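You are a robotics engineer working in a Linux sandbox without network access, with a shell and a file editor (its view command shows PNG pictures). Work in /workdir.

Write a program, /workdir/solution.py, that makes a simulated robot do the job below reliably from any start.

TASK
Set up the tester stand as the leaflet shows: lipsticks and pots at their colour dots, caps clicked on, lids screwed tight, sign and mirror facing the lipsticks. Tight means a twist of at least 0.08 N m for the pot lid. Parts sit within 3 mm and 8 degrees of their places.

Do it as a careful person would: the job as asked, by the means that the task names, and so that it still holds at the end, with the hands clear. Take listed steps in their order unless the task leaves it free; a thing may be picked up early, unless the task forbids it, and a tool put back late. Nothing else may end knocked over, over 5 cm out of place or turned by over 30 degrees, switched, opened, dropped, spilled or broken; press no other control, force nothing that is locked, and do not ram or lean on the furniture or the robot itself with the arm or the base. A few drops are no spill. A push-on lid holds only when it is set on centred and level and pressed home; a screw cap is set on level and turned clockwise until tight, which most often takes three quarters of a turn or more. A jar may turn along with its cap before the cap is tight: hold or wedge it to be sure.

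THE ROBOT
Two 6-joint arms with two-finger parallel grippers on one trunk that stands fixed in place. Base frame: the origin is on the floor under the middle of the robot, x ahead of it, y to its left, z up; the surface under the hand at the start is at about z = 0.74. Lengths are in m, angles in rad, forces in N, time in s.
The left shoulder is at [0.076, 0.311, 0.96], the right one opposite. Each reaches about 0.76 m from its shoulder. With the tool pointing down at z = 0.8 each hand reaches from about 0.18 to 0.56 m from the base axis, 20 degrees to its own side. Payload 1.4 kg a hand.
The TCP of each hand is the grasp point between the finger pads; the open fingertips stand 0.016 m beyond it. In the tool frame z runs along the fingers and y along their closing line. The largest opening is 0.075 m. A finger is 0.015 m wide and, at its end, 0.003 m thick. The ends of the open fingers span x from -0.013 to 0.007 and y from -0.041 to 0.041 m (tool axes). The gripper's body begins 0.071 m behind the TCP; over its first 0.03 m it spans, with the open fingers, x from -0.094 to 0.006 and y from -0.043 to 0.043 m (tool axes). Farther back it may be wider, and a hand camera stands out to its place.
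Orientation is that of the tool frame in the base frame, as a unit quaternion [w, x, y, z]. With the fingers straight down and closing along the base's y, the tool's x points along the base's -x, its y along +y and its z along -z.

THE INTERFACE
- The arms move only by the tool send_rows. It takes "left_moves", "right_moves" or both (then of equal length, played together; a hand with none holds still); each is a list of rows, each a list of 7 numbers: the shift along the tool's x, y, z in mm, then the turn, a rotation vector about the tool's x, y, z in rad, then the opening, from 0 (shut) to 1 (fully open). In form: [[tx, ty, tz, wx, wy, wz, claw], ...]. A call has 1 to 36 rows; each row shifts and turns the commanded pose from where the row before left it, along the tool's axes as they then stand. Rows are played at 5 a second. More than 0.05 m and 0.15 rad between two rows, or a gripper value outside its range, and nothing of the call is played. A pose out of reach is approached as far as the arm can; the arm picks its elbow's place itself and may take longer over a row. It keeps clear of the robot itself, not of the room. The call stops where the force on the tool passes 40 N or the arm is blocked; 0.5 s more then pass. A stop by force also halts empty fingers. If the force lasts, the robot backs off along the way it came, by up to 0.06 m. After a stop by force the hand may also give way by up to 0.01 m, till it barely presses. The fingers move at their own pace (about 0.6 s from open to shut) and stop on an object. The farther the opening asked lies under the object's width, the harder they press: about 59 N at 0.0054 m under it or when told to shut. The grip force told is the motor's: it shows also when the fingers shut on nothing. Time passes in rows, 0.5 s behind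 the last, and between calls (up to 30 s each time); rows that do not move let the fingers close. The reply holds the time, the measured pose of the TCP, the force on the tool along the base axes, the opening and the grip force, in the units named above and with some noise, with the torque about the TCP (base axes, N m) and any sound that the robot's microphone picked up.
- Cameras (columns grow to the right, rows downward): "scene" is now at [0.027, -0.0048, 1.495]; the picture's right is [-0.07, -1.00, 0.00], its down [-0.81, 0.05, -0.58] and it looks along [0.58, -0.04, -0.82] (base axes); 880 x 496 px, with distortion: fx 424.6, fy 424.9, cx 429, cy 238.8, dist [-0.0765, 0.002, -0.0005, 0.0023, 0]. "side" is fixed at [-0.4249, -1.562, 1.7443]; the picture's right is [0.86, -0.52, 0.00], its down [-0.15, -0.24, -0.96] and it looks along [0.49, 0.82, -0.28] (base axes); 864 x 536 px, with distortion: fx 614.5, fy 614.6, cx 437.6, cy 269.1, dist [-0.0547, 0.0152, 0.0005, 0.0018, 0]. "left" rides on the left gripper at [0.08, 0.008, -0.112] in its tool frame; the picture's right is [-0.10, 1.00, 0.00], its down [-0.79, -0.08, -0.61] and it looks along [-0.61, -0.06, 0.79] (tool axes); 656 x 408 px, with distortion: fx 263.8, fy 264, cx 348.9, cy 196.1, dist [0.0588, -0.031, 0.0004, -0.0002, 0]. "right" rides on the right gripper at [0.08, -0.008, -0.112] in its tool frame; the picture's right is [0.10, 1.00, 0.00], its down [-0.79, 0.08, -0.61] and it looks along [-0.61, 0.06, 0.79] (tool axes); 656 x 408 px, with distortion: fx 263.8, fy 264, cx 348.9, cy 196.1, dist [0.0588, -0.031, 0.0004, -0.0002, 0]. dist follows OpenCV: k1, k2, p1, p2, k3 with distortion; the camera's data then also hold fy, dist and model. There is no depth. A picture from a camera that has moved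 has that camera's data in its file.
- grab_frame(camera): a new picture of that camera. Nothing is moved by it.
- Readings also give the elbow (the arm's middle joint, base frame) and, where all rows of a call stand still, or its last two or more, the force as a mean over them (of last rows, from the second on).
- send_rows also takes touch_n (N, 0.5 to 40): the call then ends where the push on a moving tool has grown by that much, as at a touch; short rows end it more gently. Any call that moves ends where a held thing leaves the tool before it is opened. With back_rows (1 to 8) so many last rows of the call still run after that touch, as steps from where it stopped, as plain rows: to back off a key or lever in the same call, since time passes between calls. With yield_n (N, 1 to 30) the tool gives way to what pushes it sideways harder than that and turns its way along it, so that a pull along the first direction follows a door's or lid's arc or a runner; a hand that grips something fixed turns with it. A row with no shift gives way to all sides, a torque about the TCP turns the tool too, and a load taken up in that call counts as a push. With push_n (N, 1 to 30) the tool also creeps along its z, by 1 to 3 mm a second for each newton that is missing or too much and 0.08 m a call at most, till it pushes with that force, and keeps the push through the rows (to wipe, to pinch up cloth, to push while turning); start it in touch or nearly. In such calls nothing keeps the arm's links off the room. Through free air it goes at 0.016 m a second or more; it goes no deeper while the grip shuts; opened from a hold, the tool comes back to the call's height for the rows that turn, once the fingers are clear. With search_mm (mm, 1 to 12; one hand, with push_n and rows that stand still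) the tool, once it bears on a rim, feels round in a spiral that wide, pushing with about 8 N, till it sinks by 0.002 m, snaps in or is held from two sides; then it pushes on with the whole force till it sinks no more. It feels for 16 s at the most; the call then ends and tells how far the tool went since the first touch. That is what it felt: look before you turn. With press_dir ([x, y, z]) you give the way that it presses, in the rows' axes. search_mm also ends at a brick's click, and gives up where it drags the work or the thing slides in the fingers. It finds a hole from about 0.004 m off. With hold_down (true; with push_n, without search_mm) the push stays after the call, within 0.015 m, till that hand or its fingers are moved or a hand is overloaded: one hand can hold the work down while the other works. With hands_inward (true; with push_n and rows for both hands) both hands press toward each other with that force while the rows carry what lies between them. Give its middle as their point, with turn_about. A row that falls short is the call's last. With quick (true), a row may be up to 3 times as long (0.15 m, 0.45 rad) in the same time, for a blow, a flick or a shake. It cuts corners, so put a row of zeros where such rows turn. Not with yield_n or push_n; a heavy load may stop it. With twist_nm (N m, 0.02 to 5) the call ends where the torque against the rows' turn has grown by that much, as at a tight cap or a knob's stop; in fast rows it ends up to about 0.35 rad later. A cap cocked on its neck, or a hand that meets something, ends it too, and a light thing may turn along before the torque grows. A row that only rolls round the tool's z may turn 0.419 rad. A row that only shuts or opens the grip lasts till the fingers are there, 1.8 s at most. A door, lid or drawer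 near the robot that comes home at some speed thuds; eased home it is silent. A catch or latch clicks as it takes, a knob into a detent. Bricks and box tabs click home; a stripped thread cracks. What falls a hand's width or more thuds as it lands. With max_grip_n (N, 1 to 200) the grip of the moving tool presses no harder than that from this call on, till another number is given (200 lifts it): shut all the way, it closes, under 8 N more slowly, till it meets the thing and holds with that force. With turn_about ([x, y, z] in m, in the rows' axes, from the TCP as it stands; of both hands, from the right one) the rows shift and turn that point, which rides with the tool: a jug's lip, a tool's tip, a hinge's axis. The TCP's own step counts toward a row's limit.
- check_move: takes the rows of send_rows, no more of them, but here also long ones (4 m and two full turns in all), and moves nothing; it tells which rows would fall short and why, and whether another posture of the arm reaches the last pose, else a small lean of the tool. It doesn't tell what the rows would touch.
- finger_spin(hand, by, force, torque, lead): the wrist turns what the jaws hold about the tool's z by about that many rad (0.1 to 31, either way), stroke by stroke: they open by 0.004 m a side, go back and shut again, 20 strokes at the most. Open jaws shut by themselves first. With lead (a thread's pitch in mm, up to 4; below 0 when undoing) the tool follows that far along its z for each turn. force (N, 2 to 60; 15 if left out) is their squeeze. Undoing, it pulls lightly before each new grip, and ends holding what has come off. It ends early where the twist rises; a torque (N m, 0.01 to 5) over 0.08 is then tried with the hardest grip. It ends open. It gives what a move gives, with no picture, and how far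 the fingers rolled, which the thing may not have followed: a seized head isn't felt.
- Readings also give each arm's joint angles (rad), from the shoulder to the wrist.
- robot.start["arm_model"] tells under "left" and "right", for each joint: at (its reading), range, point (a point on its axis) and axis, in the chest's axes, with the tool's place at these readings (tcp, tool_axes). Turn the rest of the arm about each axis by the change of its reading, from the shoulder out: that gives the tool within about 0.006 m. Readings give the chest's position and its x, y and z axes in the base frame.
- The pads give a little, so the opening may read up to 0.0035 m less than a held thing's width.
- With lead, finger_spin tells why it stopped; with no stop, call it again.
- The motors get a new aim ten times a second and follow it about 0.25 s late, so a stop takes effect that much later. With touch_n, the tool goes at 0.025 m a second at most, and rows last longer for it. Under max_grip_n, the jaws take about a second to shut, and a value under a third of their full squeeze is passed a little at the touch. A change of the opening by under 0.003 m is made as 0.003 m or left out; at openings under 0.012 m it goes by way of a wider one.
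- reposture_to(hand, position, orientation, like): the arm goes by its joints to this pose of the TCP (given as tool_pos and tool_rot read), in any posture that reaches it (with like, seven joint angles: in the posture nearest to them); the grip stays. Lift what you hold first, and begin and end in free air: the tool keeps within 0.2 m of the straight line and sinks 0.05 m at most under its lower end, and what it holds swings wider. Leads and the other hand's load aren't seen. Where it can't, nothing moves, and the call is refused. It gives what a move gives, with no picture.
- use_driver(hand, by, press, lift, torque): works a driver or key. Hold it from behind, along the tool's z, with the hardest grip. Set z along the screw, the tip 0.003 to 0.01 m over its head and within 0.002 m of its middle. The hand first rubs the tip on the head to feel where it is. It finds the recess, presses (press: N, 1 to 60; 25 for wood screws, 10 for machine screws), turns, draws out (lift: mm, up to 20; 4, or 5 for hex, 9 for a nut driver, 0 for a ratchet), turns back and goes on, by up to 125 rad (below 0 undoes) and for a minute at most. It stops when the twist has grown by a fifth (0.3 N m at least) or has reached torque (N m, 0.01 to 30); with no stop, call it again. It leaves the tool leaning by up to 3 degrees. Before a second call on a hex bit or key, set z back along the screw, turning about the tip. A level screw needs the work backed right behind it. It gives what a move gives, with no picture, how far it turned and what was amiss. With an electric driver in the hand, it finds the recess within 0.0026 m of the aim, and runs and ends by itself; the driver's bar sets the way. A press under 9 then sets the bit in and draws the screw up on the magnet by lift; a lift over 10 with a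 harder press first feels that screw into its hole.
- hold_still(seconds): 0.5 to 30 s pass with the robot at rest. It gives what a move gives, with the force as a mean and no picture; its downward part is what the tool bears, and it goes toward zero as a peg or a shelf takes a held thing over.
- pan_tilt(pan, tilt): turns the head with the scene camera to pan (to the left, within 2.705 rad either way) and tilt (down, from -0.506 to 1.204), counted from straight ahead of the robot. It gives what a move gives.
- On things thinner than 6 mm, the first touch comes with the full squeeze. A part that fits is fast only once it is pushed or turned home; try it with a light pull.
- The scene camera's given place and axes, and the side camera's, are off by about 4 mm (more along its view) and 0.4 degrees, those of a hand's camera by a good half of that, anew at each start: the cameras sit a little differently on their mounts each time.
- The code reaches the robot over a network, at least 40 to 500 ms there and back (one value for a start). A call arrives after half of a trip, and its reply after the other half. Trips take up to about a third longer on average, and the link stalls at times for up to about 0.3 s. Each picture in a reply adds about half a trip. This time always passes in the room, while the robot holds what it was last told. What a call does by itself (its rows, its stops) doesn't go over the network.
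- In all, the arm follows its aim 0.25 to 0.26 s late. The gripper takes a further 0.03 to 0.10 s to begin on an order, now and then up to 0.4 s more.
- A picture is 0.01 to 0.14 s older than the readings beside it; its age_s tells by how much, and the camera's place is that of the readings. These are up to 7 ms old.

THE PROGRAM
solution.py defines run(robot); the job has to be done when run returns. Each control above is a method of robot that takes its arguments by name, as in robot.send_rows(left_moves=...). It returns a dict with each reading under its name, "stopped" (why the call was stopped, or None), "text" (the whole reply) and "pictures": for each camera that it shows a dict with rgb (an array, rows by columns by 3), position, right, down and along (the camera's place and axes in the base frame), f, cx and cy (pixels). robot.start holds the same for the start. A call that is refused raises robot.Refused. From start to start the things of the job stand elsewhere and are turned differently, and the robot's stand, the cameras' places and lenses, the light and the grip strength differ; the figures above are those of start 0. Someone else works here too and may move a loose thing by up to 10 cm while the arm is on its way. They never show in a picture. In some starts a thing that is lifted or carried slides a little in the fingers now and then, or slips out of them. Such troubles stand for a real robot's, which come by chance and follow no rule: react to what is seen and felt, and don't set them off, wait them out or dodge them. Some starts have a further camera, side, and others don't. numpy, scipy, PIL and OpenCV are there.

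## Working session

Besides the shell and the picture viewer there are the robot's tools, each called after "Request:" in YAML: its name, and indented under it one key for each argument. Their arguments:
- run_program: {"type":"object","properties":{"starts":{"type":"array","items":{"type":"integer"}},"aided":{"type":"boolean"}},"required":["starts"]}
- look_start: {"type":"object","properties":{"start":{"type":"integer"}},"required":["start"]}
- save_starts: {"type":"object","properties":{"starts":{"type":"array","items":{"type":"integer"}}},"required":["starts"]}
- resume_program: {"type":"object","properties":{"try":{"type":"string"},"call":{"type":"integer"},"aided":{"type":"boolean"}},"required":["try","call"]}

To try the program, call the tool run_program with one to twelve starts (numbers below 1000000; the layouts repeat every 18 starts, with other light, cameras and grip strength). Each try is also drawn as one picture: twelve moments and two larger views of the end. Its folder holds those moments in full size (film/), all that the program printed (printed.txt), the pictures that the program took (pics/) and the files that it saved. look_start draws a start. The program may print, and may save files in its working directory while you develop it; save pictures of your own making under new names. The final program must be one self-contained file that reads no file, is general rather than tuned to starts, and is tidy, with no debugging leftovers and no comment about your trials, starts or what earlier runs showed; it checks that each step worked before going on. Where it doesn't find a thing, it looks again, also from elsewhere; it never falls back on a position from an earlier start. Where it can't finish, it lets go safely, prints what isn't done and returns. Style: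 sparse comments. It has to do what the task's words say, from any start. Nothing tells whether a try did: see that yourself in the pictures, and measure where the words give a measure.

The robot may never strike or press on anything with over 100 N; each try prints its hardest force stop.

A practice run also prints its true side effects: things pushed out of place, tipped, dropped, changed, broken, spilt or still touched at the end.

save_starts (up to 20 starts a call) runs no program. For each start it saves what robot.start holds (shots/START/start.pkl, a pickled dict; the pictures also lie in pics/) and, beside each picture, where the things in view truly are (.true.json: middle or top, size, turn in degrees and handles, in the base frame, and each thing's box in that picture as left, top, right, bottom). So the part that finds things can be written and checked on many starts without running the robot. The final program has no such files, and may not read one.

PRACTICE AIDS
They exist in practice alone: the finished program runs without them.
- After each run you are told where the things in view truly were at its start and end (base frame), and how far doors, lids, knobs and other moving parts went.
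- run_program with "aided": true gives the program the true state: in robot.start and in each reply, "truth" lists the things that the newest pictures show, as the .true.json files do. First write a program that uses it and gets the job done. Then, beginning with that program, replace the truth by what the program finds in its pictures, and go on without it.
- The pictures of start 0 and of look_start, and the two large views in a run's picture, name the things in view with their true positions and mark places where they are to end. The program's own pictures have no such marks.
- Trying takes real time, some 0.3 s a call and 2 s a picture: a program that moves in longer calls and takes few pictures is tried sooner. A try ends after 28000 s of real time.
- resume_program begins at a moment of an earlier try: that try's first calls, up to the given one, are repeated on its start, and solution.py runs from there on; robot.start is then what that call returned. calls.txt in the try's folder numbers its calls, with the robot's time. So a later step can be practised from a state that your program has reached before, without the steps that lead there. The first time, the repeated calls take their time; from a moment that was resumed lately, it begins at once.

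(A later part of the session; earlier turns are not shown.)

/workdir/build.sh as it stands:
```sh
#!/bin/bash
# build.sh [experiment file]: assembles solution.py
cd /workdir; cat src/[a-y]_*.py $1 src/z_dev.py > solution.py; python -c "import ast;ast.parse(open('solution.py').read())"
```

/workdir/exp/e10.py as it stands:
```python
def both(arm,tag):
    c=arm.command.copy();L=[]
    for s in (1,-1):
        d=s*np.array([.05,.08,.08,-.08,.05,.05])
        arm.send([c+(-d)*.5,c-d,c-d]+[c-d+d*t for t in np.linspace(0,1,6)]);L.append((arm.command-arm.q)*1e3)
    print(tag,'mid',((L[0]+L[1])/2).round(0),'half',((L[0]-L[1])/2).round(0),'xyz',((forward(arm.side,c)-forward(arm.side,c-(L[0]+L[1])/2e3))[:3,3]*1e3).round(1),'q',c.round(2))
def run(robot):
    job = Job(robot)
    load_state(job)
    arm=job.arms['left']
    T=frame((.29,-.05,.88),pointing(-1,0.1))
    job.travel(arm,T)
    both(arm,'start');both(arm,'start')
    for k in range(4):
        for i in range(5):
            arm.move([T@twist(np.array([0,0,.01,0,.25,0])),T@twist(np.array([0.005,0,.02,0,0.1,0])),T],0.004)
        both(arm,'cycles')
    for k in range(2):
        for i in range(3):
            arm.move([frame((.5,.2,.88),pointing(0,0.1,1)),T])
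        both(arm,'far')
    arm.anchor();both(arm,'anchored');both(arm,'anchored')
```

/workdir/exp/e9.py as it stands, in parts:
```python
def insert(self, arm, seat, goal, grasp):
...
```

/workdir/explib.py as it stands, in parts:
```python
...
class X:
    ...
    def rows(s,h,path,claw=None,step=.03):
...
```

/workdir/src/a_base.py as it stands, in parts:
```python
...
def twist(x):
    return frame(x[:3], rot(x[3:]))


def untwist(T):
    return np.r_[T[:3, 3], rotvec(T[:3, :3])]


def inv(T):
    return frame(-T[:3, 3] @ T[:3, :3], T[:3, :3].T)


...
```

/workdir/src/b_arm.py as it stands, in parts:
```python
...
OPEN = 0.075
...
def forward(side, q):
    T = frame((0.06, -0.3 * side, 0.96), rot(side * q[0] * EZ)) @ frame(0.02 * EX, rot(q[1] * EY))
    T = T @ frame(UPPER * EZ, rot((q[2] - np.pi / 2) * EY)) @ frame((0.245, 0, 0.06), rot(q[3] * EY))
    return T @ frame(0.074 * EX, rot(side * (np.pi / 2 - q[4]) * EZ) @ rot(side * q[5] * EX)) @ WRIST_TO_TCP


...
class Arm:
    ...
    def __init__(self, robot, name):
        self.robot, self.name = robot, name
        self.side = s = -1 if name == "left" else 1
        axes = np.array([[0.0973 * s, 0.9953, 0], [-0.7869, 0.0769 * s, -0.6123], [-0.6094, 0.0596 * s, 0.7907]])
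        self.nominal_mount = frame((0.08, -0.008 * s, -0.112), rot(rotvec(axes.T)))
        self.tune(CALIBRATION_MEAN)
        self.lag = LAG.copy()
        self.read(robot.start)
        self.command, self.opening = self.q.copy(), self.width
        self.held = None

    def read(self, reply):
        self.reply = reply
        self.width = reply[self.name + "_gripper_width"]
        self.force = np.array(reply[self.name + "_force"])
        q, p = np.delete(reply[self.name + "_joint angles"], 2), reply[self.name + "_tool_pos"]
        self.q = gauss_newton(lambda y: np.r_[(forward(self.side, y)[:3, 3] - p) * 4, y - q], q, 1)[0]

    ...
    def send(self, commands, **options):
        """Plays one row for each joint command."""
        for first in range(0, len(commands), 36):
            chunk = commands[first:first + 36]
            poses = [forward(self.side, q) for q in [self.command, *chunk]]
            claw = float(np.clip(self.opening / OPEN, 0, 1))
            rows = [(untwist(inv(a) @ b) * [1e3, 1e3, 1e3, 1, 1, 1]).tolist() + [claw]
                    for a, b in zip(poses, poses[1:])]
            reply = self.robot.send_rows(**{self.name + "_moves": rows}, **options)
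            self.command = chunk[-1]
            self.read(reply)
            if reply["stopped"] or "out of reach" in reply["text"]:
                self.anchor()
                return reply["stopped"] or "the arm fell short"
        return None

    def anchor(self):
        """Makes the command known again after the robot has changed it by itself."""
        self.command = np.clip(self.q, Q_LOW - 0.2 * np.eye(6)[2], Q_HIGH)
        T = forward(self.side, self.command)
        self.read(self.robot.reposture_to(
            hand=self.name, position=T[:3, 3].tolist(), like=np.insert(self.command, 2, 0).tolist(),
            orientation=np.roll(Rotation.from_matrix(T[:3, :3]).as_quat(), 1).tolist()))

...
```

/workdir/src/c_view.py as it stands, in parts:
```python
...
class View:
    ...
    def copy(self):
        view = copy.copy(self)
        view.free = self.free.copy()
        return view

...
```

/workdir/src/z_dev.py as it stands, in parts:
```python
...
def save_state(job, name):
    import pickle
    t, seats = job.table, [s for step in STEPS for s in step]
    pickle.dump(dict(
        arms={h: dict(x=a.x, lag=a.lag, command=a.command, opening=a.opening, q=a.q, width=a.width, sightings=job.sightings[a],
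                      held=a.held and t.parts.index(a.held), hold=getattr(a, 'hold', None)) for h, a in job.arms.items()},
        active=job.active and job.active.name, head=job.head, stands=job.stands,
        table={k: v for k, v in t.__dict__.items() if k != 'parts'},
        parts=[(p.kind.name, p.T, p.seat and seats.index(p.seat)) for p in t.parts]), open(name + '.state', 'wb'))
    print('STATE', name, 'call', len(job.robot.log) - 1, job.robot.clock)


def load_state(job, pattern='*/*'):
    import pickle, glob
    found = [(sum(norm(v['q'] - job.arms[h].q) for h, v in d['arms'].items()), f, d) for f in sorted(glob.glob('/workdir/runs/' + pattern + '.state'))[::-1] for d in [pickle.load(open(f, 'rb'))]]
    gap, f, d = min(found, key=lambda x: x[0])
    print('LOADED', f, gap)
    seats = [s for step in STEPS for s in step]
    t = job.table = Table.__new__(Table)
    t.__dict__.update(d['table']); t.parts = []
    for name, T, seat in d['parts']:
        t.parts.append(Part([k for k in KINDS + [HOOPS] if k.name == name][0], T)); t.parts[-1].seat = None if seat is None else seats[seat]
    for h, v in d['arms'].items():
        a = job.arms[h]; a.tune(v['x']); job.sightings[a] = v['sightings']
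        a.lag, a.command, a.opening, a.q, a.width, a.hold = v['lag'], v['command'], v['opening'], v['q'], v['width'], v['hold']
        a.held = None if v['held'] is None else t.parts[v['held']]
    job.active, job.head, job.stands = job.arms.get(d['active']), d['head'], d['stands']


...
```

```bash
cd /workdir; cat src/i_plan.py src/j_stand.py src/e_search.py
```

```text
# ---------------------------------------------------------------- choosing grasps

SPINS = np.radians(np.arange(0, 360, 10))


class Grasp:
    """The tool's pose on a part when it closes (G), and once the pads have turned the part square to them."""

    def __init__(self, height, width, R, cost=0.0, skew=np.zeros(3), depth=6):
        lower = max(depth * -R[2, 2] + 6 * abs(R[2, 0]) - 6, 0)
        self.pad = (height + lower) * MM * EZ
        self.square = frame(self.pad - R[:, 2] * (16 - depth) * MM, R)
        self.G = frame(self.pad, rot(skew)) @ frame(-self.pad) @ self.square
        self.height, self.width, self.cost, self.skew = height * MM, width * MM, cost, norm(skew)
        self.opening = round(self.width + 0.014 + 0.02 * self.skew, 3)
        self.key = (height, width, *R[2].round(2))


def side_grasps(kind, holds, leans):
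    for (height, width), lean in itertools.product(holds, np.radians(leans)):
        for spin in SPINS[::9] if 35 < width < 36 else SPINS:
            yield height, width, rot(spin * EZ) @ pointing(0, lean), 0.1 * kind.holds.index((height, width))


def cramped_grasps(kind, R):
    """Grasps on a lying part that are shallow or askew, and those from end to end."""
    leans = [*range(-140, -39, 10), *range(40, 141, 10)]
    ends = [(kind.shape.size[2] / MM / 2, kind.shape.size[2] / MM, rot(spin * EZ) @ rot(np.pi / 2 * EY) @ rot(roll * EZ), 0.3)
            for spin in SPINS for roll in (np.pi / 2, -np.pi / 2)] if kind is CAPS else []
    for height, width, axes, cost in [*side_grasps(kind, kind.holds, leans), *ends]:
        if R[2] @ axes[:, 2] < -0.54 and abs(R[2] @ axes[:, 1]) < 0.4:
            for skew, depth in itertools.product((0, -0.2, 0.2) + (-0.45, 0.45) * bool(width < 40), (6, 3.5)):
                yield height, width, axes, cost + 1.5 * abs(skew) + 0.1 * (6 - depth), R[2] * skew, depth


def plate_grasps(kind):
    """A plate beyond the reach of an upright hand is pinched at a slant by its very edge."""
    for lean, spin, slant in itertools.product(np.radians(range(-20, 21, 5)), (0, np.pi), np.radians(range(-30, 31, 2))):
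        yield 98 if abs(slant) > 0.08 else 86, 4, rot(spin * EZ) @ pointing(0, lean), 4 * abs(slant) + abs(lean), slant * EX


def way_out(T):
    return unit(EZ - T[:3, 2])


def awkwardness(arm, T):
    """What a pose costs for its lean, its roll and its nearness to the joints' ends; None if out of reach."""
    q = arm.joints(T) if T[2, 2] < -0.54 else None
    if q is None or arm.joints(shifted(T, 0.018 * EZ)) is None:
        return None
    margin = min((q - Q_LOW).min(), (Q_HIGH - q).min())
    return (np.arccos(min(-T[2, 2], 1)) + 0.15 * abs(q[5]) + 0.1 * abs(q[4] - np.pi / 2) + 4 * max(0.08 - margin, 0)
            + max(1.05 - q[2], 0))


class Planner:
    """Finds a grasp that works where a part lies and where it is to go."""

    def __init__(self, table, arm, part):
        self.table, self.arm, self.part, self.kind = table, arm, part, part.kind
        self.obstacles = table.obstacles(part)

    def tightness(self, T, opening, obstacles):
        """What a pose and the way to it cost for want of room; None if the hand does not fit."""
        points = apply(T, hand_points(opening))
        over = points[:, 2] - level(self.table.mats, points)
        if over.min() < 1.5 * MM or over[hand_points(opening)[:, 2] < -0.02].min() < 6 * MM:
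            return None
        gap = 0.009
        for back in (0, 0.012, 0.028, 0.05):
            gap = min(gap, clearance(points + way_out(T) * back, obstacles, 0.009))
            if gap < 2 * MM:
                return None
        if clearance(wrist_points(self.arm, self.arm.joints(T)), obstacles) < 0.012:
            return None
        return 14000 * (0.009 - gap) ** 2

    def landing(self, grasp, goals, obstacles):
        """The cost and the pose of the best of the goals for a part held in this way."""
        options = [(awkwardness(self.arm, goal @ grasp.square), goal) for goal in goals]
        best = None
        for cost, goal in sorted((pair for pair in options if pair[0] is not None), key=lambda pair: pair[0])[:14]:
            if best and best[0] < cost + 0.05:
                break
            tight = self.tightness(goal @ grasp.square, round(grasp.width + 0.009, 3), obstacles)
            if tight is not None and (not best or cost + tight < best[0]):
                best = cost + tight, goal
        return best

    def transfer(self, T, ways, goals, obstacles):
        """The cheapest of cost, grasp and goal for the part at T; goals gives the poses to try for a grasp."""
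        grasps = [Grasp(*way) for way in ways if T[2, :3] @ way[2][:, 2] < -0.54]
        options = [(awkwardness(self.arm, T @ grasp.G), grasp) for grasp in grasps]
        options = sorted(((cost + grasp.cost, grasp) for cost, grasp in options if cost is not None), key=lambda pair: pair[0])
        best, landings = None, {}
        for cost, grasp in options:
            key = grasp.key, self.kind in HOLDERS and grasp.square[1, 1] > 0
            if best and best[0] < cost + min(landing[0] for landing in landings.values() if landing) + 0.05:
                break
            if landings.get(key, True) is None:
                continue
            tight = self.tightness(T @ grasp.G, grasp.opening, self.obstacles)
            if tight is None or tight > 0.3:
                narrow = self.tightness(T @ grasp.G, round(grasp.opening - 0.006, 3), self.obstacles)
                if narrow is not None and (tight is None or narrow + 0.2 < tight):
                    tight, grasp.opening = narrow + 0.2, round(grasp.opening - 0.006, 3)
            if tight is None:
                continue
            if key not in landings:
                landings[key] = self.landing(grasp, goals(grasp), obstacles)
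            if landings[key] and (not best or cost + tight + landings[key][0] < best[0]):
                best = cost + tight + landings[key][0], grasp
        landing = best and self.landing(best[1], goals(best[1]), obstacles)
        return landing and (*best, landing[1])

    def to_seat(self, seat):
        kind = self.kind
        spins = [0] if kind in HOLDERS else SPINS[::2] if kind.shape.round else SPINS[::9]
        ways = plate_grasps(kind) if kind in HOLDERS else side_grasps(kind, kind.holds[:1], range(-kind.lean, kind.lean + 1, 5))
        beneath = [part for part in self.table.parts if part.seat and norm((part.seat.T - seat.T)[:2, 3]) < 0.01]

        def goals(grasp):
            return [self.table.stand @ seat.T @ upright(0, 0, seat.depth - seat.reach(grasp), spin) for spin in spins]

        return self.transfer(self.part.T, ways, goals, self.table.obstacles(self.part, *beneath))

    def free_spots(self):
        spots = [np.array([x, -self.arm.side * y, TABLE]) for x in (0.35, 0.31, 0.39, 0.27) for y in (0.25, 0.3, 0.2, 0.35)]
        obstacles = self.obstacles + [solid(mat, MAT.size) for mat in self.table.mats]
        return sorted(spots, key=lambda p: -round(clearance(p[None] + 0.005 * EZ, obstacles, 0.09), 2))[:2]

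    def to_upright(self, T):
        goals = [upright(*p, spin) for p in self.free_spots() for spin in SPINS[::2]]
        leans = range(-20, 46, 5) if T[2, 2] > 0.9 else range(-50, 56, 5)
        return self.transfer(T, side_grasps(self.kind, self.kind.holds, leans), lambda grasp: goals, self.obstacles)

    def to_lying(self):
        """Lays the part down so that it can be stood up with the next grasp."""
        shape, spot = self.kind.shape, self.free_spots()[0]
        radial = heading(spot - (0.06, -0.3 * self.arm.side, 0))
        leans = [*range(-130, -49, 10), *range(50, 131, 10)]
        plain = list(side_grasps(self.kind, self.kind.holds, leans))
        for ways in plain, list(cramped_grasps(self.kind, self.part.T[:3, :3])):
            for bearing in radial + np.radians((180, 0, 120, -120, 60, -60)):
                R = attitude(bearing, np.pi / 2)
                T = posed(shape, spot + shape.height(R) * EZ, R)
                found = self.transfer(self.part.T, ways, lambda grasp: [T @ upright(0, 0, 0, -heading(grasp.square[:3, 2]))],
                                      self.obstacles)
                if found and self.to_upright(T):
                    return found
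        return None

    def plan(self, seat):
        """The next move of the part toward its seat: cost, grasp, goal, and whether that is the seat."""
        found = self.to_seat(seat)
        if found:
            return *found, True
        if self.kind not in HOLDERS:
            found = self.to_upright(self.part.T)
            if self.part.T[2, 2] < 0.9 and (not found or found[0] > 2.6):
                found = self.to_lying() or found
        return found and (found[0] + 1, *found[1:], False)
# ---------------------------------------------------------------- bringing the stand near

STAND_RIM = box_edge(-140, 140, -75, 75, 16, 1, 24, 12)[:, :3]


def work_place(table):
    """Where both arms reach every seat from above: near the robot, with the lipsticks in front."""
    obstacles = [solid(mat, MAT.size + 0.02 * EZ) for mat in table.mats] + [part.solid() for part in table.parts]
    places = [upright(x, y, TABLE, -np.pi / 2) for x in (0.335, 0.32) for y in (-0.05, -0.03, -0.07, -0.01, 0.01)]
    return max(places, key=lambda T: clearance(apply(T, STAND_RIM), obstacles, 0.022))


def stand_grips():
    """Cost, tool pose in the stand's frame, opening and width of the grips across the pockets' walls."""
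    for tilt in np.radians((0, 10, 20, 30)):
        ways = [(0, -2, 0, azimuth, 0.046, 0.0264) for azimuth in (np.pi / 2, -np.pi / 2)]
        ways += [(0.3, x, 2, azimuth, 0.058, 0.0462) for azimuth in (0, np.pi) for x in POCKETS[1:]]
        for cost, x, y, azimuth, opening, width in ways:
            R = pointing(azimuth, tilt)
            yield cost + tilt, frame(np.array([x, POCKET_Y + y, DECK + 4]) * MM - R[:, 2] * 0.015, R), opening, width


def stand_paths(start, goal):
    """Cost and poses of ways to the goal, or to a part of the turn toward it."""
    yaw, shift = heading(start[:3, 0]), (goal - start)[:2, 3]
    turn = wrap(heading(goal[:3, 0]) - yaw)
    for turn in {turn, turn - np.sign(turn) * 2 * np.pi if abs(turn) > 2.6 else turn}:
        for share, late, aside, back in itertools.product((1, 0.75, 0.5), (0.2, 0.5, 0.75), (0, 0.6), (0, 0.04)):
            yield 2 * (1 - share) * abs(turn) + back, [
                upright(*start[:2, 3] + shift * np.clip([t / (0.4 + late / 2), (t - aside) / (1 - aside)], 0, 1)
                        - (back * np.sin(np.pi * t ** 2), 0), TABLE, yaw + share * turn * np.clip((t - late) / (1 - late), 0, 1))
                for t in np.linspace(0, 1, 11)]


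def plan_shift(table, arm, goal):
    obstacles = table.fixed + [part.solid() for part in table.parts]
    mats = [solid(shifted(mat, 0.012 * EZ), MAT.size) for mat in table.mats]
    paths = [(cost + sum(20 * (0.02 - clearance(apply(T, STAND_RIM), obstacles, 0.02))
                         + 5 * (0.005 - clearance(apply(T, STAND_RIM), mats, 0.005)) for T in path[1:]), path)
             for cost, path in stand_paths(table.stand, goal)]
    best = None
    for cost, path in sorted(paths, key=lambda pair: pair[0]):
        for awkward, grip, opening, width in stand_grips():
            if best and best[0] <= cost + awkward:
                continue
            if all(arm.joints(shifted(T @ grip, z * EZ)) is not None for T in path for z in (0, 0.03)):
                gap = min(clearance(apply(T @ grip, hand_points(opening)), obstacles, 0.02) for T in path[::2])
                if gap > 0.006 and (not best or cost + awkward + 50 * (0.02 - gap) < best[0]):
                    best = cost + awkward + 50 * (0.02 - gap), arm, path, grip, opening, width
    return best


# ---------------------------------------------------------------- finding things

def lattice(reach, step, dimensions=2):
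    line = np.arange(-round(reach / step), round(reach / step) + 1) * step
    return np.array([p + (0,) * (3 - dimensions) for p in itertools.product(line, repeat=dimensions)])


def posed(shape, centre, R):
    return frame(centre - R @ shape.middle, R)


def find_fixture(view, shape, around, reach, lean=0.0, turns=(0,)):
    """Pose of a large thing that stands on the table, about square to the robot."""
    centre, yaw = np.r_[around[:2], 0], -np.pi / 2
    for step, turns in ((0.008, turns), (0.004, (-0.02, 0, 0.02)), (0.002, (-0.01, 0, 0.01)), (0.001, (0,))):
        options = []
        for turn in turns:
            R = rot((yaw + turn) * EZ) @ rot(-lean * EX)
            centres = lattice(reach, step) + (*centre[:2], TABLE + shape.height(R))
            scores = shape.score([view], R, centres, step / 2)
            options.append((scores.max(), centres[scores.argmax()], yaw + turn, R))
        score, centre, yaw, R = max(options, key=lambda option: option[0])
        reach = 2 * step
    return posed(shape, centre, R), score


def find_mats(view):
    floor = Floor(6 * MM)
    image = likeness(PAINT["mat"], sample(view.rgb, floor.pixels(view, TABLE)))
    guesses = [next(floor.best(image, framed(0.125, 0.11, 0.02), 0.15, [0], floor.xy[..., 1] * side < -0.08))
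               for side in (-1, 1)]
    return [find_fixture(view, MAT, guess[1:3], 0.016, turns=(-0.08, -0.04, 0, 0.04, 0.08))[0] for guess in guesses]


def level(mats, points):
    """Height of the table or the mat under the points."""
    on = [(np.abs(apply(inv(mat), points)[..., :2]) < MAT.size[:2] / 2 + 2 * MM).all(-1) for mat in mats]
    return TABLE + MAT.size[2] * np.any(on, 0)


def clue_map(views, floor, paint, height):
    """Where, at this height over the table, the views agree on the paint."""
    total, count = 0.3 * np.log(0.08), 0.3
    for view in views:
        uv = floor.pixels(view, TABLE + height)
        rgb, free = sample(view.rgb, uv), np.float32(sample(view.free, uv))
        image = likeness(PAINT[paint], rgb)
        if paint == "clear":
            share = cv2.GaussianBlur(free, (0, 0), 4) + 0.001
            around = [cv2.GaussianBlur(channel * free, (0, 0), 4) / share for channel in tone(rgb)]
            image = np.maximum(sheen(tone(rgb), around), 0)
        weight = cv2.GaussianBlur(free, (0, 0), 1.3) / (1 + (norm(floor.xy - view.T[:2, 3]) / (view.T[2, 3] - TABLE)) ** 4)
        total, count = total + weight * np.log(cv2.GaussianBlur(image * free, (0, 0), 1.3) + 0.08), count + weight
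    return np.exp(total / count) - 0.08


def likely_spots(views, clue, obstacles, count):
    """The likeliest places of a thing of one paint, at one of some heights, with a second paint close by."""
    (paint, heights, partner), floor = clue, Floor(4 * MM, x=(0.2, 0.8))
    score = np.max([clue_map(views, floor, paint, height) for height in heights], 0)
    if partner:
        score *= cv2.dilate(clue_map(views, floor, partner, 0.02), np.ones((11, 11))) + 0.02
    points = np.dstack([floor.xy, np.full(score.shape, TABLE + 0.008)])
    for obstacle in obstacles:
        score *= distances(points, obstacle) > 0.003
    for _ in range(count):
        xy = floor.xy[np.unravel_index(score.argmax(), score.shape)]
        yield xy
        score[norm(floor.xy - xy) < 0.022] = 0


def best_views(views, point, count):
    around = point + lattice(0.02, 0.02)
    merit = [view.sees(around).mean() ** 2 * view.f[0] / (norm(point - view.T[:3, 3]) + 0.15)
             * ((point - view.T[:3, 3]) @ view.T[:3, 2] > 0.05) for view in views]
    return [views[i] for i in np.argsort(merit)[::-1][:count] if merit[i] > 0]


def attitude(bearing, tilt):
    return rot(bearing * EZ) @ rot(tilt * EY)


def climb(shape, views, mats, centre, angles, step, leaning):
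    """Improves the place of a resting thing and each of its angles."""
    def best(angles, reach):
        R, centres = attitude(*angles), centre + lattice(reach, step)
        centres[:, 2] = level(mats, centre) + shape.height(R)
        scores = shape.score(views, R, centres, step / 2)
        return scores.max(), centres[scores.argmax()], angles

    score, centre, angles = best(angles, 2 * step)
    for k in [0] * bool(not shape.round or abs(np.sin(angles[1])) > 0.01) + [1] * leaning:
        for sign in (-1, 1):
            for _ in range(4):
                option = best(angles + sign * np.eye(2)[k] * step * 50, step)
                if option[0] < score + 0.002:
                    break
                score, centre, angles = option
    return score - 0.04 * leaning, centre, angles, leaning


def search(shape, views, mats, xy, tilts, reach=0.02):
    """The score and the pose of the shape, resting in its best way near xy."""
    centre = np.r_[xy, TABLE + 0.02]
    views, options = best_views(views, centre, 5), []
    if not views:
        return 0.0, None
    for tilt in tilts:
        bearings = np.arange(0, 360, 30) if tilt % 180 else [0] if shape.round else np.arange(0, 90, 15)
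        for bearing in bearings:
            R = attitude(*np.radians((bearing, tilt)))
            centres = lattice(reach, 0.004 if tilt % 180 else 0.003) + centre
            centres[:, 2] = level(mats, centres) + shape.height(R)
            scores = shape.score(views[:3], R, centres, 0.002)
            options.append((scores.max(), centres[scores.argmax()], np.radians((bearing, tilt)), tilt % 90 > 0))
    ranked = sorted(options[1:], key=lambda option: -option[0])
    options = [climb(shape, views, mats, centre, angles, 0.002, leaning)
               for _, centre, angles, leaning in options[:1] + ranked[:3]]
    _, centre, angles, leaning = max(options, key=lambda option: option[0])
    score, centre, angles, _ = climb(shape, views, mats, centre, angles, 0.001, leaning)
    return score, posed(shape, centre, attitude(*angles))


def find_plate(shape, views, around, reach):
    centre, yaw = apply(around, shape.middle), heading(around[:3, 0])
    views = best_views(views, centre, 4)
    for step, turn in ((0.003, 0.06), (0.001, 0.02)):
        centres = centre + lattice(reach, step)
        scores = np.array([shape.score(views, rot((yaw + k * turn) * EZ), centres, step / 3) for k in (-1, 0, 1)])
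        k, i = np.unravel_index(scores.argmax(), scores.shape)
        centre, yaw, reach = centres[i], yaw + (k - 1) * turn, step
    return scores.max(), posed(shape, centre, rot(yaw * EZ))


def fit_shape(shape, view, prior, axes, shift, turn):
    """The pose near the prior that the view shows, and its score. Shift and turn tell how freely the shape may
    move along and about the axes."""
    shifts = np.array(list(itertools.product(*(np.arange(-8, 8.1) * MM if s > 0.0015 else [0] for s in shift)))) @ axes.T
    freest, centre, options = np.argmax(turn), apply(prior, shape.middle), []
    for angle in np.arange(-3, 4) * 0.05 if turn[freest] > 0.02 else [0]:
        R = rot(axes[:, freest] * angle) @ prior[:3, :3]
        scores = shape.score([view], R, centre + shifts) - 5 * norm(shifts) - 0.3 * abs(angle)
        options.append((scores.max(), posed(shape, centre + shifts[scores.argmax()], R)))
    T = max(options, key=lambda option: option[0])[1]
    edges, paints = shape.outline(apply(inv(T), view.T[:3, 3]))
    edges = np.c_[edges, paints][view.sees(apply(T, edges[:, :3])) & (paints >= 0)]
    if len(edges) < 10:
        return prior, 0.0
    edges[:, :3] -= shape.middle
    ways = np.kron(np.eye(2), prior[:3, :3].T @ axes)
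    stiffness = ways @ firmness(np.r_[shift, turn]) @ ways.T + np.diag([0] * 5 + [1e8 * shape.round])
    middle = frame(shape.middle)
    T = fit_edges([(view, edges)], T @ middle, prior @ middle, stiffness, (2.5, 2, 1.5, 1.5))[0] @ inv(middle)
    return T, shape.score([view], T[:3, :3], apply(T, shape.middle[None]))[0]
```

```bash
cd /workdir; cat src/e_parts.py; sed -n 1,175p src/c_view.py
```

```text
# ---------------------------------------------------------------- colours and shapes

PAINTS = {
    "red": [(150, 25, 35), (85, 24, 22)], "orange": [(200, 102, 45), (145, 75, 38)],
    "pink": [(195, 110, 150), (130, 68, 80)], "purple": [(82, 36, 98), (46, 24, 46)],
    "brown": [(100, 54, 34), (66, 42, 30)], "green": [(85, 122, 88)], "yellow": [(165, 145, 68)],
    "blue": [(75, 108, 148)], "gold": [(130, 90, 30), (75, 58, 25)],
    "copper": [(112, 70, 58), (70, 48, 46), (175, 125, 115), (42, 28, 26)], "swab": [(125, 120, 115), (200, 198, 195)],
    "white": [(215, 218, 220)], "mat": [(80, 87, 94)], "wood": [(175, 155, 124)], "card": [(112, 98, 72)],
    "black": [(22, 22, 22)], "rose": [(135, 95, 110)], "clear": [], "frost": [], "open": []}
PAINT = {name: i for i, name in enumerate(PAINTS)}


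def paint_table():
    """For each paint and each colour of 32 x 32 x 32, how likely the colour shows that paint."""
    def features(rgb):
        r, g, b = np.log(np.asarray(rgb) + 12.0)
        return (r - b) / 2 ** 0.5 + 1j * (r + b - 2 * g) / 6 ** 0.5, (r + g + b) / 3

    chroma, light = features(np.indices((32, 32, 32)).reshape(3, -1) * 8 + 3.5)
    table = np.zeros((len(PAINTS), len(light)), np.float32)
    for row, tones in zip(table, PAINTS.values()):
        for tone, level in map(features, tones):
            off = (chroma - tone) * np.exp(-1j * np.angle(tone))
            along, across = 0.05 + 0.2 * abs(tone), 0.035 + 0.07 * abs(tone)
            far = (off.real / along) ** 2 + (off.imag / across) ** 2 + ((light - level) / 0.4) ** 2
            row += np.exp(-far / 2) / (along * across) ** 0.5
    weight = np.where(np.arange(len(table)) < PAINT["white"], 0.2, 1)[:, None]
    weight[PAINT["swab"]] = 0.01
    return np.float32(table / (table * (1 - weight) + (table * weight).sum(0) + 0.3))


PAINT_TABLE = paint_table()


def likeness(paint, rgb):
    coarse = (rgb >> 3).astype(np.int32)
    return PAINT_TABLE[paint, coarse[..., 0] << 10 | coarse[..., 1] << 5 | coarse[..., 2]]


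def tone(rgb):
    """Lightness and warmth of colours."""
    red, green, blue = np.moveaxis(rgb + np.float32(5), -1, 0)
    return np.log(green), (red - blue) / (red + blue)


def sheen(inside, outside):
    """How much one tone looks like the other seen through clear plastic: greyer on wood, lighter elsewhere."""
    (light, warm), (light_out, warm_out) = inside, outside
    greyer = np.clip((warm_out - warm) / 0.06, -1, 1) * (light > light_out - 0.3)
    lighter = np.clip((light - light_out) / 0.14, -1, 1) * (warm < np.maximum(warm_out, 0) + 0.03)
    return np.where(warm_out > 0.1, greyer, lighter)


def seen_mean(values, free):
    return (values * free).sum(1) / (free.sum(1) + 2)


CIRCLE = np.array([(np.cos(a), np.sin(a)) for a in np.arange(48) * np.pi / 24])


def oblong(x, y):
    return np.array([(x, y), (-x, y), (-x, -y), (x, -y)], float)


class Shape:
    """Bodies that are each an outline swept along a profile of (scale, z in mm, paint from there on)."""

    def __init__(self, *bodies):
        self.bodies, seams, spots = [], [], []
        for outline, profile in bodies:
            scale, z = np.array([row[:2] for row in profile], float).T
            paints = [PAINT[row[2]] for row in profile[:-1]]
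            self.bodies.append((outline, scale * MM, z * MM + np.arange(len(z)) * 1e-9))
            corner = np.dstack([outline * scale[:, None, None], np.tile(z[:, None], len(outline))]) * MM
            onward = np.roll(corner, -1, 1)
            middle = (corner[1:] + corner[:-1] + onward[1:] + onward[:-1]) / 4
            normal = unit(np.cross(onward[1:] - corner[:-1], corner[1:] - onward[:-1]))
            flat = len(outline) == 4
            for i, j in np.ndindex(middle.shape[:2]):
                lines = [(corner[i, j], corner[i + 1, j], (i, j - 1))]
                if i and (flat or j % 3 == 0):
                    lines.append((corner[i, j], onward[i, j], (i - 1, j)))
                for a, b, other in lines:
                    sharp = normal[i, j] @ normal[other] < 0.8 or paints[i] != paints[other[0]]
                    faces = [np.r_[unit(middle[f] - (a + b) / 2), normal[f], paints[f[0]]] for f in ((i, j), other)]
                    count = int(min(norm(b - a) / (3.5 * MM) + 1, 14))
                    seams += [np.r_[a + (b - a) * (k + 0.5) / count, unit(b - a), sharp, *faces] for k in range(count)]
                if norm(corner[i + 1, j] - corner[i, j]) > 2.5 * MM and (flat or j % 4 == 0):
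                    for s, t in itertools.product((0.2, 0.5, 0.8) if flat else (0.5,), (0.3, 0.7)):
                        low, high = corner[i:i + 2, j] * (1 - s) + onward[i:i + 2, j] * s
                        spots.append(np.r_[low + (high - low) * t, normal[i, j], paints[i]])
        self.seams, self.spots = np.array(seams), np.array(spots)
        self.size = np.abs(self.seams[:, :3]).max(0) * (2, 2, 1)
        self.middle = self.size * EZ / 2
        self.round = all(len(outline) > 4 for outline, _ in bodies)
        self.hull = self.seams[ConvexHull(self.seams[:, :3]).vertices, :3]

    def shaded(self, points, eye):
        """Whether the shape itself lies between the points and the eye."""
        path = points[:, None] + unit(eye - points)[:, None] * (1.6 ** np.arange(9) * MM)[:, None]
        inside = False
        for outline, scale, z in self.bodies:
            out = norm(path[..., :2]) if len(outline) > 4 else (np.abs(path[..., :2]) / outline[0]).max(-1)
            inside |= (out < 0.97 * np.interp(path[..., 2], z, scale, 0, 0)).any(1)
        return inside

    def outline(self, eye):
        """The edges that show from the eye, and the paint inside each (-1 for a mere crease)."""
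        s = self.seams
        first, second = (np.einsum("ij,ij->i", eye - s[:, :3], s[:, k:k + 3]) > 0 for k in (10, 17))
        keep = (first ^ second) | (first & second & (s[:, 6] > 0))
        s, first, second = s[keep], first[keep], second[keep]
        inside = np.where(first[:, None], s[:, 7:14], s[:, 14:21])
        paint = np.where(first & second & (s[:, 13] == s[:, 20]), -1, inside[:, 6])
        keep = ~self.shaded(s[:, :3], eye)
        return np.c_[s[:, :6], inside[:, :3]][keep], paint[keep].astype(int)

    @functools.cache
    def template(self, direction, distance):
        eye = self.middle + unit(np.array(direction, float)) * 1.3 ** distance
        edges, inner = self.outline(eye)
        painted = (inner >= 0) & (inner != PAINT["open"])
        edges, inner = edges[painted], inner[painted]
        spots = self.spots[(unit(eye - self.spots[:, :3]) * self.spots[:, 3:6]).sum(1) > 0.4]
        spots = spots[~self.shaded(spots[:, :3], eye) & (spots[:, 6] < PAINT["clear"])]
        spots, few = spots[::len(spots) // 24 + 1], slice(None, None, len(edges) // 56 + 1)
        return edges[few], inner[few], spots[:, :3], spots[:, 6].astype(int)

    def match(self, view, R, centres, blur):
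        """For the shape's middle at each of the centres: how well the view agrees, and the share of it in sight."""
        eye = (view.T[:3, 3] - centres.mean(0)) @ R
        if self.round:
            R, eye = R @ rot(heading(eye) * EZ), np.array([np.hypot(eye[0], eye[1]), 0, eye[2]])
        edges, inner, spots, paints = self.template(tuple(np.round(unit(eye) * 16)), round(np.log(norm(eye)) / 0.262))
        feet = centres - R @ self.middle
        gap = image_edges(view, edges, frame(feet.mean(0), R))[1] * (1.1 + blur * view.f[0] / norm(eye))
        uv = view.project(np.vstack([edges[:, :3], spots]) @ R.T + feet[:, None])
        uv, on = uv[:, :len(edges)], uv[:, len(edges):]
        free = sample(view.free, uv)
        score = seen_mean(self.rim(view, inner, uv, gap), free)
        if len(spots):
            score = 0.6 * score + 0.4 * seen_mean(likeness(paints, sample(view.rgb, on)), sample(view.free, on))
        return score, free.mean(1)

    def rim(self, view, paints, uv, gap):
        inside, outside = sample(view.rgb, uv + gap), sample(view.rgb, uv - gap)
        contrast = np.minimum(norm(inside - np.float32(outside)) / 140, 0.35)
        return 0.65 * (likeness(paints, inside) - likeness(paints, outside)) + contrast

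    def score(self, views, R, centres, blur=0.0):
        scores, shares = np.array([self.match(view, R, centres, blur) for view in views]).transpose(1, 0, 2)
        return (scores * shares).sum(0) / (shares.sum(0) + 0.1)

    def height(self, R):
        """How high the middle is when the shape rests on a level surface."""
        return ((self.middle - self.hull) @ R[2]).max()


class Clear(Shape):
    """A clear tube with a frosted top and a gold ring that shows through it."""

    def outline(self, eye):
        edges, paints = super().outline(eye)
        ring = round_edge((0, 0, 1.2), 9.3, 1, 16)
        keep = (paints != PAINT["open"]) | (edges[:, 2] < 1 * MM)
        return np.vstack([edges[keep], ring]), np.r_[paints[keep], [PAINT["gold"]] * len(ring)]

    def rim(self, view, paints, uv, gap):
        tones = [tone(sample(view.rgb, uv + k * gap)) for k in (-2, -0.7, 0, 0.7, 2)]
        warm = np.array([warmth for _, warmth in tones])
        ring = np.clip((warm[1:4].max(0) - (warm[0] + warm[4]) / 2) / 0.06 - 0.3, -0.3, 1)
        return np.where(paints == PAINT["gold"], ring, sheen(tone(sample(view.rgb, uv + gap)), tone(sample(view.rgb, uv - gap))))


class Plate(Shape):
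    """A plate with a coloured border whose foot is hidden in a slot."""

    def __init__(self, width, paint):
        super().__init__(slab(width, 4, 100, paint))
        self.spots = self.spots[:0]

    def outline(self, eye):
        edges, paints = super().outline(eye)
        return edges[edges[:, 2] > 0.016], paints[edges[:, 2] > 0.016]


def slab(x, y, z, paint):
    return oblong(x / 2, y / 2), [(0, 0, paint), (1, 0, paint), (1, z, paint), (0, z)]


def lipstick(shade):
    return Shape((CIRCLE, [(0, 0, shade), (7.8, 0, shade), (9.3, 1.5, shade), (9.3, 26.6, "gold"), (9.4, 29, shade),
                           (9.3, 30, "open"), (7.4, 30, "gold"), (7.4, 48, "open"), (5.7, 48, shade), (5.7, 60, shade),
                           (4.85, 64.5, shade), (2, 68, shade), (0, 68)]))


def pot(shade):
    return Shape(slab(35.6, 35.6, 27, shade), (CIRCLE, [(14.5, 27, shade), (14.5, 35, shade), (12.5, 36, "white"), (0, 36)]))


LID = Shape((CIRCLE, [(0, 0, "gold"), (16, 0, "gold"), (16, 9, "gold"), (0, 9)]))
CUP = Shape((CIRCLE, [(0, 0, "copper"), (16.5, 0, "copper"), (16.5, 50, "copper"), (11, 50, "open"),
                      (12, 62, "swab"), (13, 67, "swab"), (0, 69)]))
CAP = Clear((CIRCLE, [(0, 0, "open"), (10, 0, "open"), (10, 2.4, "clear"), (10, 43, "frost"), (0, 43)]))
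SIGN, MIRROR = Plate(150, "rose"), Plate(80, "black")
HOOP = Shape((CIRCLE, [(10, 0, "open"), (14.5, 0, "wood"), (14.5, 8, "wood"), (10, 8, "open"), (10, 0)]))
MAT, BIN = Shape(slab(220, 250, 6, "mat")), Shape(slab(210, 280, 90, "card"))
LEAFLET, STAND = Shape(slab(420, 4, 300, "white")), Shape(slab(280, 150, 32, "white"))


# ---------------------------------------------------------------- pictures

# along the finger: z, x of its slanted back, its thickness
FINGER = np.array([[16, -4, 3], [3, -14, 4.5], [-12, -25, 7], [-34, -44, 14], [-47, -66, 18], [-56, -94, 21],
                   [-71, -94, 22]]) * MM
FINGER_FRONT = 6 * MM
WOOD = np.array([180, 160, 128])


def sample(image, uv):
    flat = uv.reshape(-1, uv.shape[-2], 2).astype(np.float32)
    values = cv2.remap(image, flat, None, cv2.INTER_LINEAR, borderMode=cv2.BORDER_REPLICATE)
    return values.reshape(uv.shape[:-1] + image.shape[2:])


def balanced(rgb):
    """The picture with its colours scaled so that the table top looks like WOOD."""
    pixels = rgb[::4, ::4].reshape(-1, 3) + 1.0
    green, blue = pixels[:, 1] / pixels[:, 0], pixels[:, 2] / pixels[:, 0]
    wood = pixels[(np.abs(green - 0.84) < 0.1) & (np.abs(blue - 0.6) < 0.13) & (pixels[:, 0] > 60)]
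    if len(wood) < 200:
        return rgb
    bright = wood[wood[:, 0] >= np.median(wood[:, 0])]
    return np.clip(rgb * (WOOD / np.median(bright, 0)).astype(np.float32) + 0.5, 0, 255).astype(np.uint8)


class View:
    """A picture with the pose T of its camera (x right, y down, z ahead)."""

    def __init__(self, picture):
        axes = np.array([picture["right"], picture["down"], picture["along"]]).T
        self.T = frame(picture["position"], rot(rotvec(axes)))
        self.f = np.array([picture["f"], picture.get("fy", picture["f"])])
        self.c = np.array([picture["cx"], picture["cy"]])
        self.dist = picture.get("dist", [0] * 5)
        self.rgb = balanced(picture["rgb"])
        self.free = np.zeros(self.rgb.shape[:2], np.uint8)
        self.free[3:-3, 3:-3] = 1

    def project(self, points):
        Q = (points - self.T[:3, 3]) @ self.T[:3, :3]
        depth = np.maximum(Q[..., 2], 0.01)
        x, y = Q[..., 0] / depth, Q[..., 1] / depth
        k1, k2, p1, p2 = self.dist[:4]
        r = np.minimum(x * x + y * y, 2.6)
        gain = 1 + k1 * r + k2 * r * r + 2 * (p1 * y + p2 * x)
        return np.stack([x * gain + p2 * r, y * gain + p1 * r], -1) * self.f + self.c

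    def sees(self, points):
        return sample(self.free, self.project(points)) > 0

    def hide(self, points, margin=3):
        hull = cv2.convexHull(np.clip(self.project(points), -3000, 3000).astype(np.int32))
        cv2.fillConvexPoly(self.free, hull, 0)
        cv2.polylines(self.free, [hull], True, 0, 2 * margin)

    def copy(self):
        view = copy.copy(self)
        view.free = self.free.copy()
        return view

    def hide_fingers(self):
        for side in (-1, 1):
            for pair in zip(FINGER, FINGER[1:]):
                self.hide(apply(self.tool, np.array([[x, side * (self.width / 2 + y), z] for z, back, thick in pair
                                                     for x in (FINGER_FRONT, back) for y in (0, thick)])), 5)
        body = itertools.product((-0.094, 0.008), (-0.05, 0.05), (-0.06, -0.1))
        self.hide(apply(self.tool, np.array(list(body))))


@functools.lru_cache(6)
def smoothed(view):
    return cv2.GaussianBlur(view.rgb.astype(np.float32), (0, 0), 0.6)


def straight_edge(a, b, bright, count):
    """Rows of point, tangent and the way to the brighter side."""
    a, b = np.array(a) * MM, np.array(b) * MM
    along = np.linspace(0.1, 0.9, count) if count < 8 else np.linspace(0.04, 0.96, count)
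    return np.c_[a + along[:, None] * (b - a), np.tile(np.r_[unit(b - a), bright], (count, 1))]


def round_edge(centre, radius, bright, count):
    a = (np.arange(count) + 0.5) * 2 * np.pi / count
    out = np.c_[np.cos(a), np.sin(a), 0 * a]
    return np.c_[(out * radius + centre) * MM, np.cross(EZ, out), out * bright]


def box_edge(x0, x1, y0, y1, z, bright, nx, ny):
    return np.vstack([straight_edge((x0, y0, z), (x1, y0, z), -bright * EY, nx),
                      straight_edge((x0, y1, z), (x1, y1, z), bright * EY, nx),
                      straight_edge((x0, y0, z), (x0, y1, z), -bright * EX, ny),
                      straight_edge((x1, y0, z), (x1, y1, z), bright * EX, ny)])


def behind_boxes(points, eye, boxes):
    d = eye - points
    d = np.where(np.abs(d) < 1e-9, 1e-9, d)[:, None]
    t0, t1 = (boxes[:, 0] + 2e-4 - points[:, None]) / d, (boxes[:, 1] - 2e-4 - points[:, None]) / d
    enter, leave = np.minimum(t0, t1).max(2), np.maximum(t0, t1).min(2)
    return ((enter < leave) & (leave > 0) & (enter < 1)).any(1)


def image_edges(view, edges, T):
    uv = view.project(apply(T, edges[:, :3]))
    tangent = unit(view.project(apply(T, edges[:, :3] + 1e-4 * edges[:, 3:6])) - uv)
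    normal = tangent[:, ::-1] * (1, -1)
    bright = view.project(apply(T, edges[:, :3] + 1e-4 * edges[:, 6:9])) - uv
    return uv, normal * np.sign((bright * normal).sum(1))[:, None]


def nearest_peak(strength, offsets, reach):
    """For each profile of edge strengths, the offset and height of the peak that is strong and near."""
    inner = strength[:, 1:-1]
    peaks = (inner >= strength[:, 2:]) & (inner >= strength[:, :-2])
    merit = np.where(peaks, np.sqrt(np.maximum(inner, 0)) * np.exp(-0.5 * (offsets[1:-1] / reach) ** 2), 0)
    i, rows = merit.argmax(1) + 1, np.arange(len(merit))
    a, b, c = strength[rows, i - 1], strength[rows, i], strength[rows, i + 1]
    fraction = 0.5 * (a - c) / np.minimum(a - 2 * b + c, -1e-6)
    return offsets[i] + fraction * (offsets[1] - offsets[0]), np.where(merit.max(1) > 0, b, 0)


def edge_misses(view, edges, T, reach):
    """For each edge, how far off it lies in the picture, how strong it is, and how it moves with T."""
    uv, normal = image_edges(view, edges, T)
    offsets = np.arange(-reach - 1, reach + 1.01, 0.5)
    line = uv[:, None] + offsets[:, None] * normal[:, None]
    profile = sample(smoothed(view), line)
    rise = profile[:, 2:] - profile[:, :-2]
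    strength = rise.mean(2)
    if edges.shape[1] > 9:
        paints, gap = edges[:, 9:].astype(int), 1.3 * normal[:, None]
        inside, outside = (likeness(paints, sample(view.rgb, line[:, 1:-1] + way)) for way in (gap, -gap))
        strength = (norm(rise) / 1.7 - 1.5) * np.clip(0.25 + inside - outside, 0, 1)
    miss, height = nearest_peak(strength, offsets[1:-1], reach)
    return np.c_[miss, height, np.stack([((view.project(apply(T @ twist(1e-5 * e), edges[:, :3])) - uv) * normal).sum(1)
                                         for e in np.eye(6)], 1) / 1e-5]


def firmness(sigma):
    return np.diag(np.asarray(sigma) ** -2.0)


def fit_edges(sights, T, prior, stiffness, reaches):
    """Fits a pose to pairs of view and edges; returns it, its information matrix and the share of edges found."""
    for reach in reaches:
        rows = np.vstack([edge_misses(view, edges, T, reach) for view, edges in sights])
        miss, height, J = rows[:, 0], rows[:, 1], rows[:, 2:]
        away, step = untwist(inv(prior) @ T), np.zeros(6)
        for _ in range(5):
            weight = np.clip((height - 1.5) / 10, 0, 1) / (1 + (4 * (miss - J @ step) / reach) ** 2) ** 2
            H = J.T @ (J * weight[:, None])
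            step = np.linalg.solve(H + stiffness, J.T @ (weight * miss) - stiffness @ away)
        T = T @ twist(step)
    return T, H, np.mean((np.abs(miss) < 0.7) & (height > 2.5))


def slide_edges(view, edges, poses, reach):
    """Of the poses, the one whose edges match best after a shift in the picture; and that shift."""
    smooth = cv2.GaussianBlur(np.log(smoothed(view).mean(2) + 20), (0, 0), 1.3)
    gradient = np.dstack([cv2.Sobel(smooth, cv2.CV_32F, 1, 0), cv2.Sobel(smooth, cv2.CV_32F, 0, 1)])
    gradient *= (view.free / (norm(gradient) + 0.25))[..., None]
    gx, gy = np.pad(gradient.transpose(2, 0, 1), ((0, 0), (reach, reach), (reach, reach)))
    size, best = 2 * reach + 1, (-np.inf,)
    for T in poses:
        uv, normal = image_edges(view, edges, T)
        inside = (uv > 0).all(1) & (uv < np.array(view.free.shape[::-1]) - 1).all(1)
        score = np.zeros((size, size), np.float32)
        for (u, v), (a, b) in zip(uv[inside].round().astype(int), normal[inside].tolist()):
            score += a * gx[v:v + size, u:u + size] + b * gy[v:v + size, u:u + size]
        if score.max() > best[0]:
            best = score.max(), T, np.array(np.unravel_index(score.argmax(), score.shape))[::-1] - reach
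    return best[1:]
```

```bash
cd /workdir; python - <<'E'
import re
s=open('src/b_arm.py').read()
old=s[s.index("            poses = [forward(self.side, q) for q in [self.command, *chunk]]"):s.index("            reply = self.robot.send_rows(")]
new='''            rows = []
            for q in chunk:
                row = np.round(untwist(inv(self.aim) @ forward(self.side, q)), 4)
                self.aim = self.aim @ twist(row)
                rows.append([*np.round(row * (1e3, 1e3, 1e3, 1, 1, 1), 4).tolist(), min(self.opening / OPEN, 1.0)])
'''
s=s.replace(old,new)
s=s.replace('''        T = forward(self.side, self.command)
        self.read(self.robot.reposture_to(
            hand=self.name, position=T[:3, 3].tolist(), like=np.insert(self.command, 2, 0).tolist(),
            orientation=np.roll(Rotation.from_matrix(T[:3, :3]).as_quat(), 1).tolist()))''','''        self.aim = forward(self.side, self.command)
        self.read(self.robot.reposture_to(
            hand=self.name, position=self.aim[:3, 3].tolist(), like=np.insert(self.command, 2, 0).tolist(),
            orientation=np.roll(Rotation.from_matrix(self.aim[:3, :3]).as_quat(), 1).tolist()))''')
s=s.replace("self.command, self.opening = self.q.copy(), self.width\n","self.command, self.aim, self.opening = self.q, forward(s, self.q), self.width\n")
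open('src/b_arm.py','w').write(s)
s=open('src/z_dev.py').read()
s=s.replace("hold=getattr(a, 'hold', None))","hold=getattr(a, 'hold', None), grasped=getattr(a, 'grasped', None), aim=a.aim)")
s=s.replace("        a.held = None if","        a.grasped, a.aim = v.get('grasped'), v.get('aim', forward(a.side, a.command))\n        a.held = None if")
open('src/z_dev.py','w').write(s)
E
./build.sh exp/e10.py; cat runs/023*/dbg.txt | head -30
```

```text
LOADED /workdir/runs/011_start0/ready.state 0.020986057814182613
start mid [ -1.  -0. -14.   5.  -2.  -0.] half [ 11.  28.  17. -23.  21.  19.] xyz [ 1.3 -2.3  3.6] q [ 1.01  0.71  1.24  1.03  1.56 -0.02]
start mid [-3. -1. -8.  1. -3.  0.] half [  9.  31.  11. -16.  21.  20.] xyz [ 1.7 -1.3  2.3] q [ 1.01  0.71  1.24  1.03  1.56 -0.02]
cycles mid [  2.  -1. -12.   6.  -2.   3.] half [  6.  30.  11. -16.  16.  15.] xyz [ 0.2 -2.4  3.3] q [ 0.99  0.64  1.3   1.03  1.56 -0.02]
cycles mid [-3. -6. -4.  1. -7.  3.] half [  6.  25.  21. -23.  20.  16.] xyz [ 0.6 -1.   3.3] q [ 0.99  0.65  1.29  1.04  1.56 -0.02]
cycles mid [-3. -9. -3.  3. -8.  2.] half [  5.  26.  11. -15.  20.  17.] xyz [ 0.3 -0.5  4.2] q [ 0.99  0.64  1.29  1.04  1.56 -0.02]
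cycles mid [-10.   2. -22.  14. -13.  -4.] half [  7.  29.  12. -19.  19.  18.] xyz [ 3.6 -0.9  4.8] q [ 0.99  0.64  1.28  1.04  1.56 -0.02]
far mid [ -6.  -3. -18.  13. -11.  -2.] half [  4.  27.  17. -22.  17.  17.] xyz [ 1.6 -1.2  5.6] q [ 1.01  0.65  1.28  1.05  1.56 -0.02]
far mid [ -5.  -8.  -9.   9. -10.  -3.] half [  6.  27.  13. -17.  18.  16.] xyz [ 0.9 -0.5  5.5] q [ 1.01  0.65  1.28  1.05  1.56 -0.02]
anchored mid [-2. -4. -6.  3. -1. -3.] half [  8.  30.  10. -18.  19.  16.] xyz [ 1.5 -0.8  3.3] q [ 1.02  0.68  1.3   1.02  1.59 -0.  ]
anchored mid [ 1. -5. -1.  0. -1.  2.] half [  9.  23.  19. -21.  19.  19.] xyz [-0.2 -1.   2.5] q [ 1.02  0.68  1.3   1.02  1.59 -0.  ]
cpu 2 calls 50
```

Request:
resume_program:
  try: "011_start0"
  call: 93

```text
start 0: the program ran to its end; ended at 386 s after 49 calls; force stops 0; side effects: none; picture: runs/024_start0/film.png
truly, at the start (base frame, m): tester stand middle [0.519, -0.083, 0.76], turned -86.0 degrees; tester lipstick middle [0.53, 0.165, 0.78], turned -90.0 degrees; tester lipstick middle [0.346, 0.301, 0.774], turned 80.0 degrees; tester lipstick middle [0.47, 0.115, 0.78], turned -90.0 degrees; tester lipstick middle [0.53, 0.215, 0.78], turned -90.0 degrees; tester lipstick middle [0.369, 0.204, 0.774], turned 170.0 degrees; cream pot middle [0.491, -0.428, 0.764], turned 50.0 degrees; cream pot middle [0.461, -0.271, 0.764], turned 135.0 degrees; cream pot middle [0.475, -0.37, 0.764], turned -90.0 degrees; swab cup middle [0.65, -0.292, 0.78], turned -179.0 degrees; tester sign middle [0.655, 0.19, 0.796], turned -90.0 degrees; tester mirror middle [0.655, -0.415, 0.796], turned -90.0 degrees; lipstick cap middle [0.602, 0.295, 0.756], turned 79.0 degrees; lipstick cap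 middle [0.6, 0.223, 0.756], turned 100.0 degrees; lipstick cap middle [0.568, 0.17, 0.756], turned -78.0 degrees; lipstick cap middle [0.576, 0.113, 0.756], turned -125.0 degrees
truly, at the end (base frame, m): tester stand middle [0.339, -0.055, 0.76], turned -89.0 degrees; tester lipstick middle [0.53, 0.165, 0.78], turned -90.0 degrees; tester lipstick middle [0.346, 0.301, 0.774], turned 80.0 degrees; tester lipstick middle [0.47, 0.115, 0.78], turned -90.0 degrees; tester lipstick middle [0.53, 0.215, 0.78], turned -90.0 degrees; tester lipstick middle [0.369, 0.204, 0.774], turned 170.0 degrees; cream pot middle [0.491, -0.428, 0.764], turned 50.0 degrees; cream pot middle [0.461, -0.271, 0.764], turned 135.0 degrees; cream pot middle [0.475, -0.37, 0.764], turned -90.0 degrees; swab cup middle [0.65, -0.292, 0.78], turned -179.0 degrees; tester sign middle [0.655, 0.19, 0.796], turned -90.0 degrees; tester mirror middle [0.655, -0.415, 0.796], turned -90.0 degrees; lipstick cap middle [0.602, 0.295, 0.756], turned 79.0 degrees; lipstick cap middle [0.6, 0.223, 0.756], turned 100.0 degrees; lipstick cap middle [0.568, 0.17, 0.756], turned -78.0 degrees; lipstick cap middle [0.576, 0.113, 0.756], turned -125.0 degrees
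```

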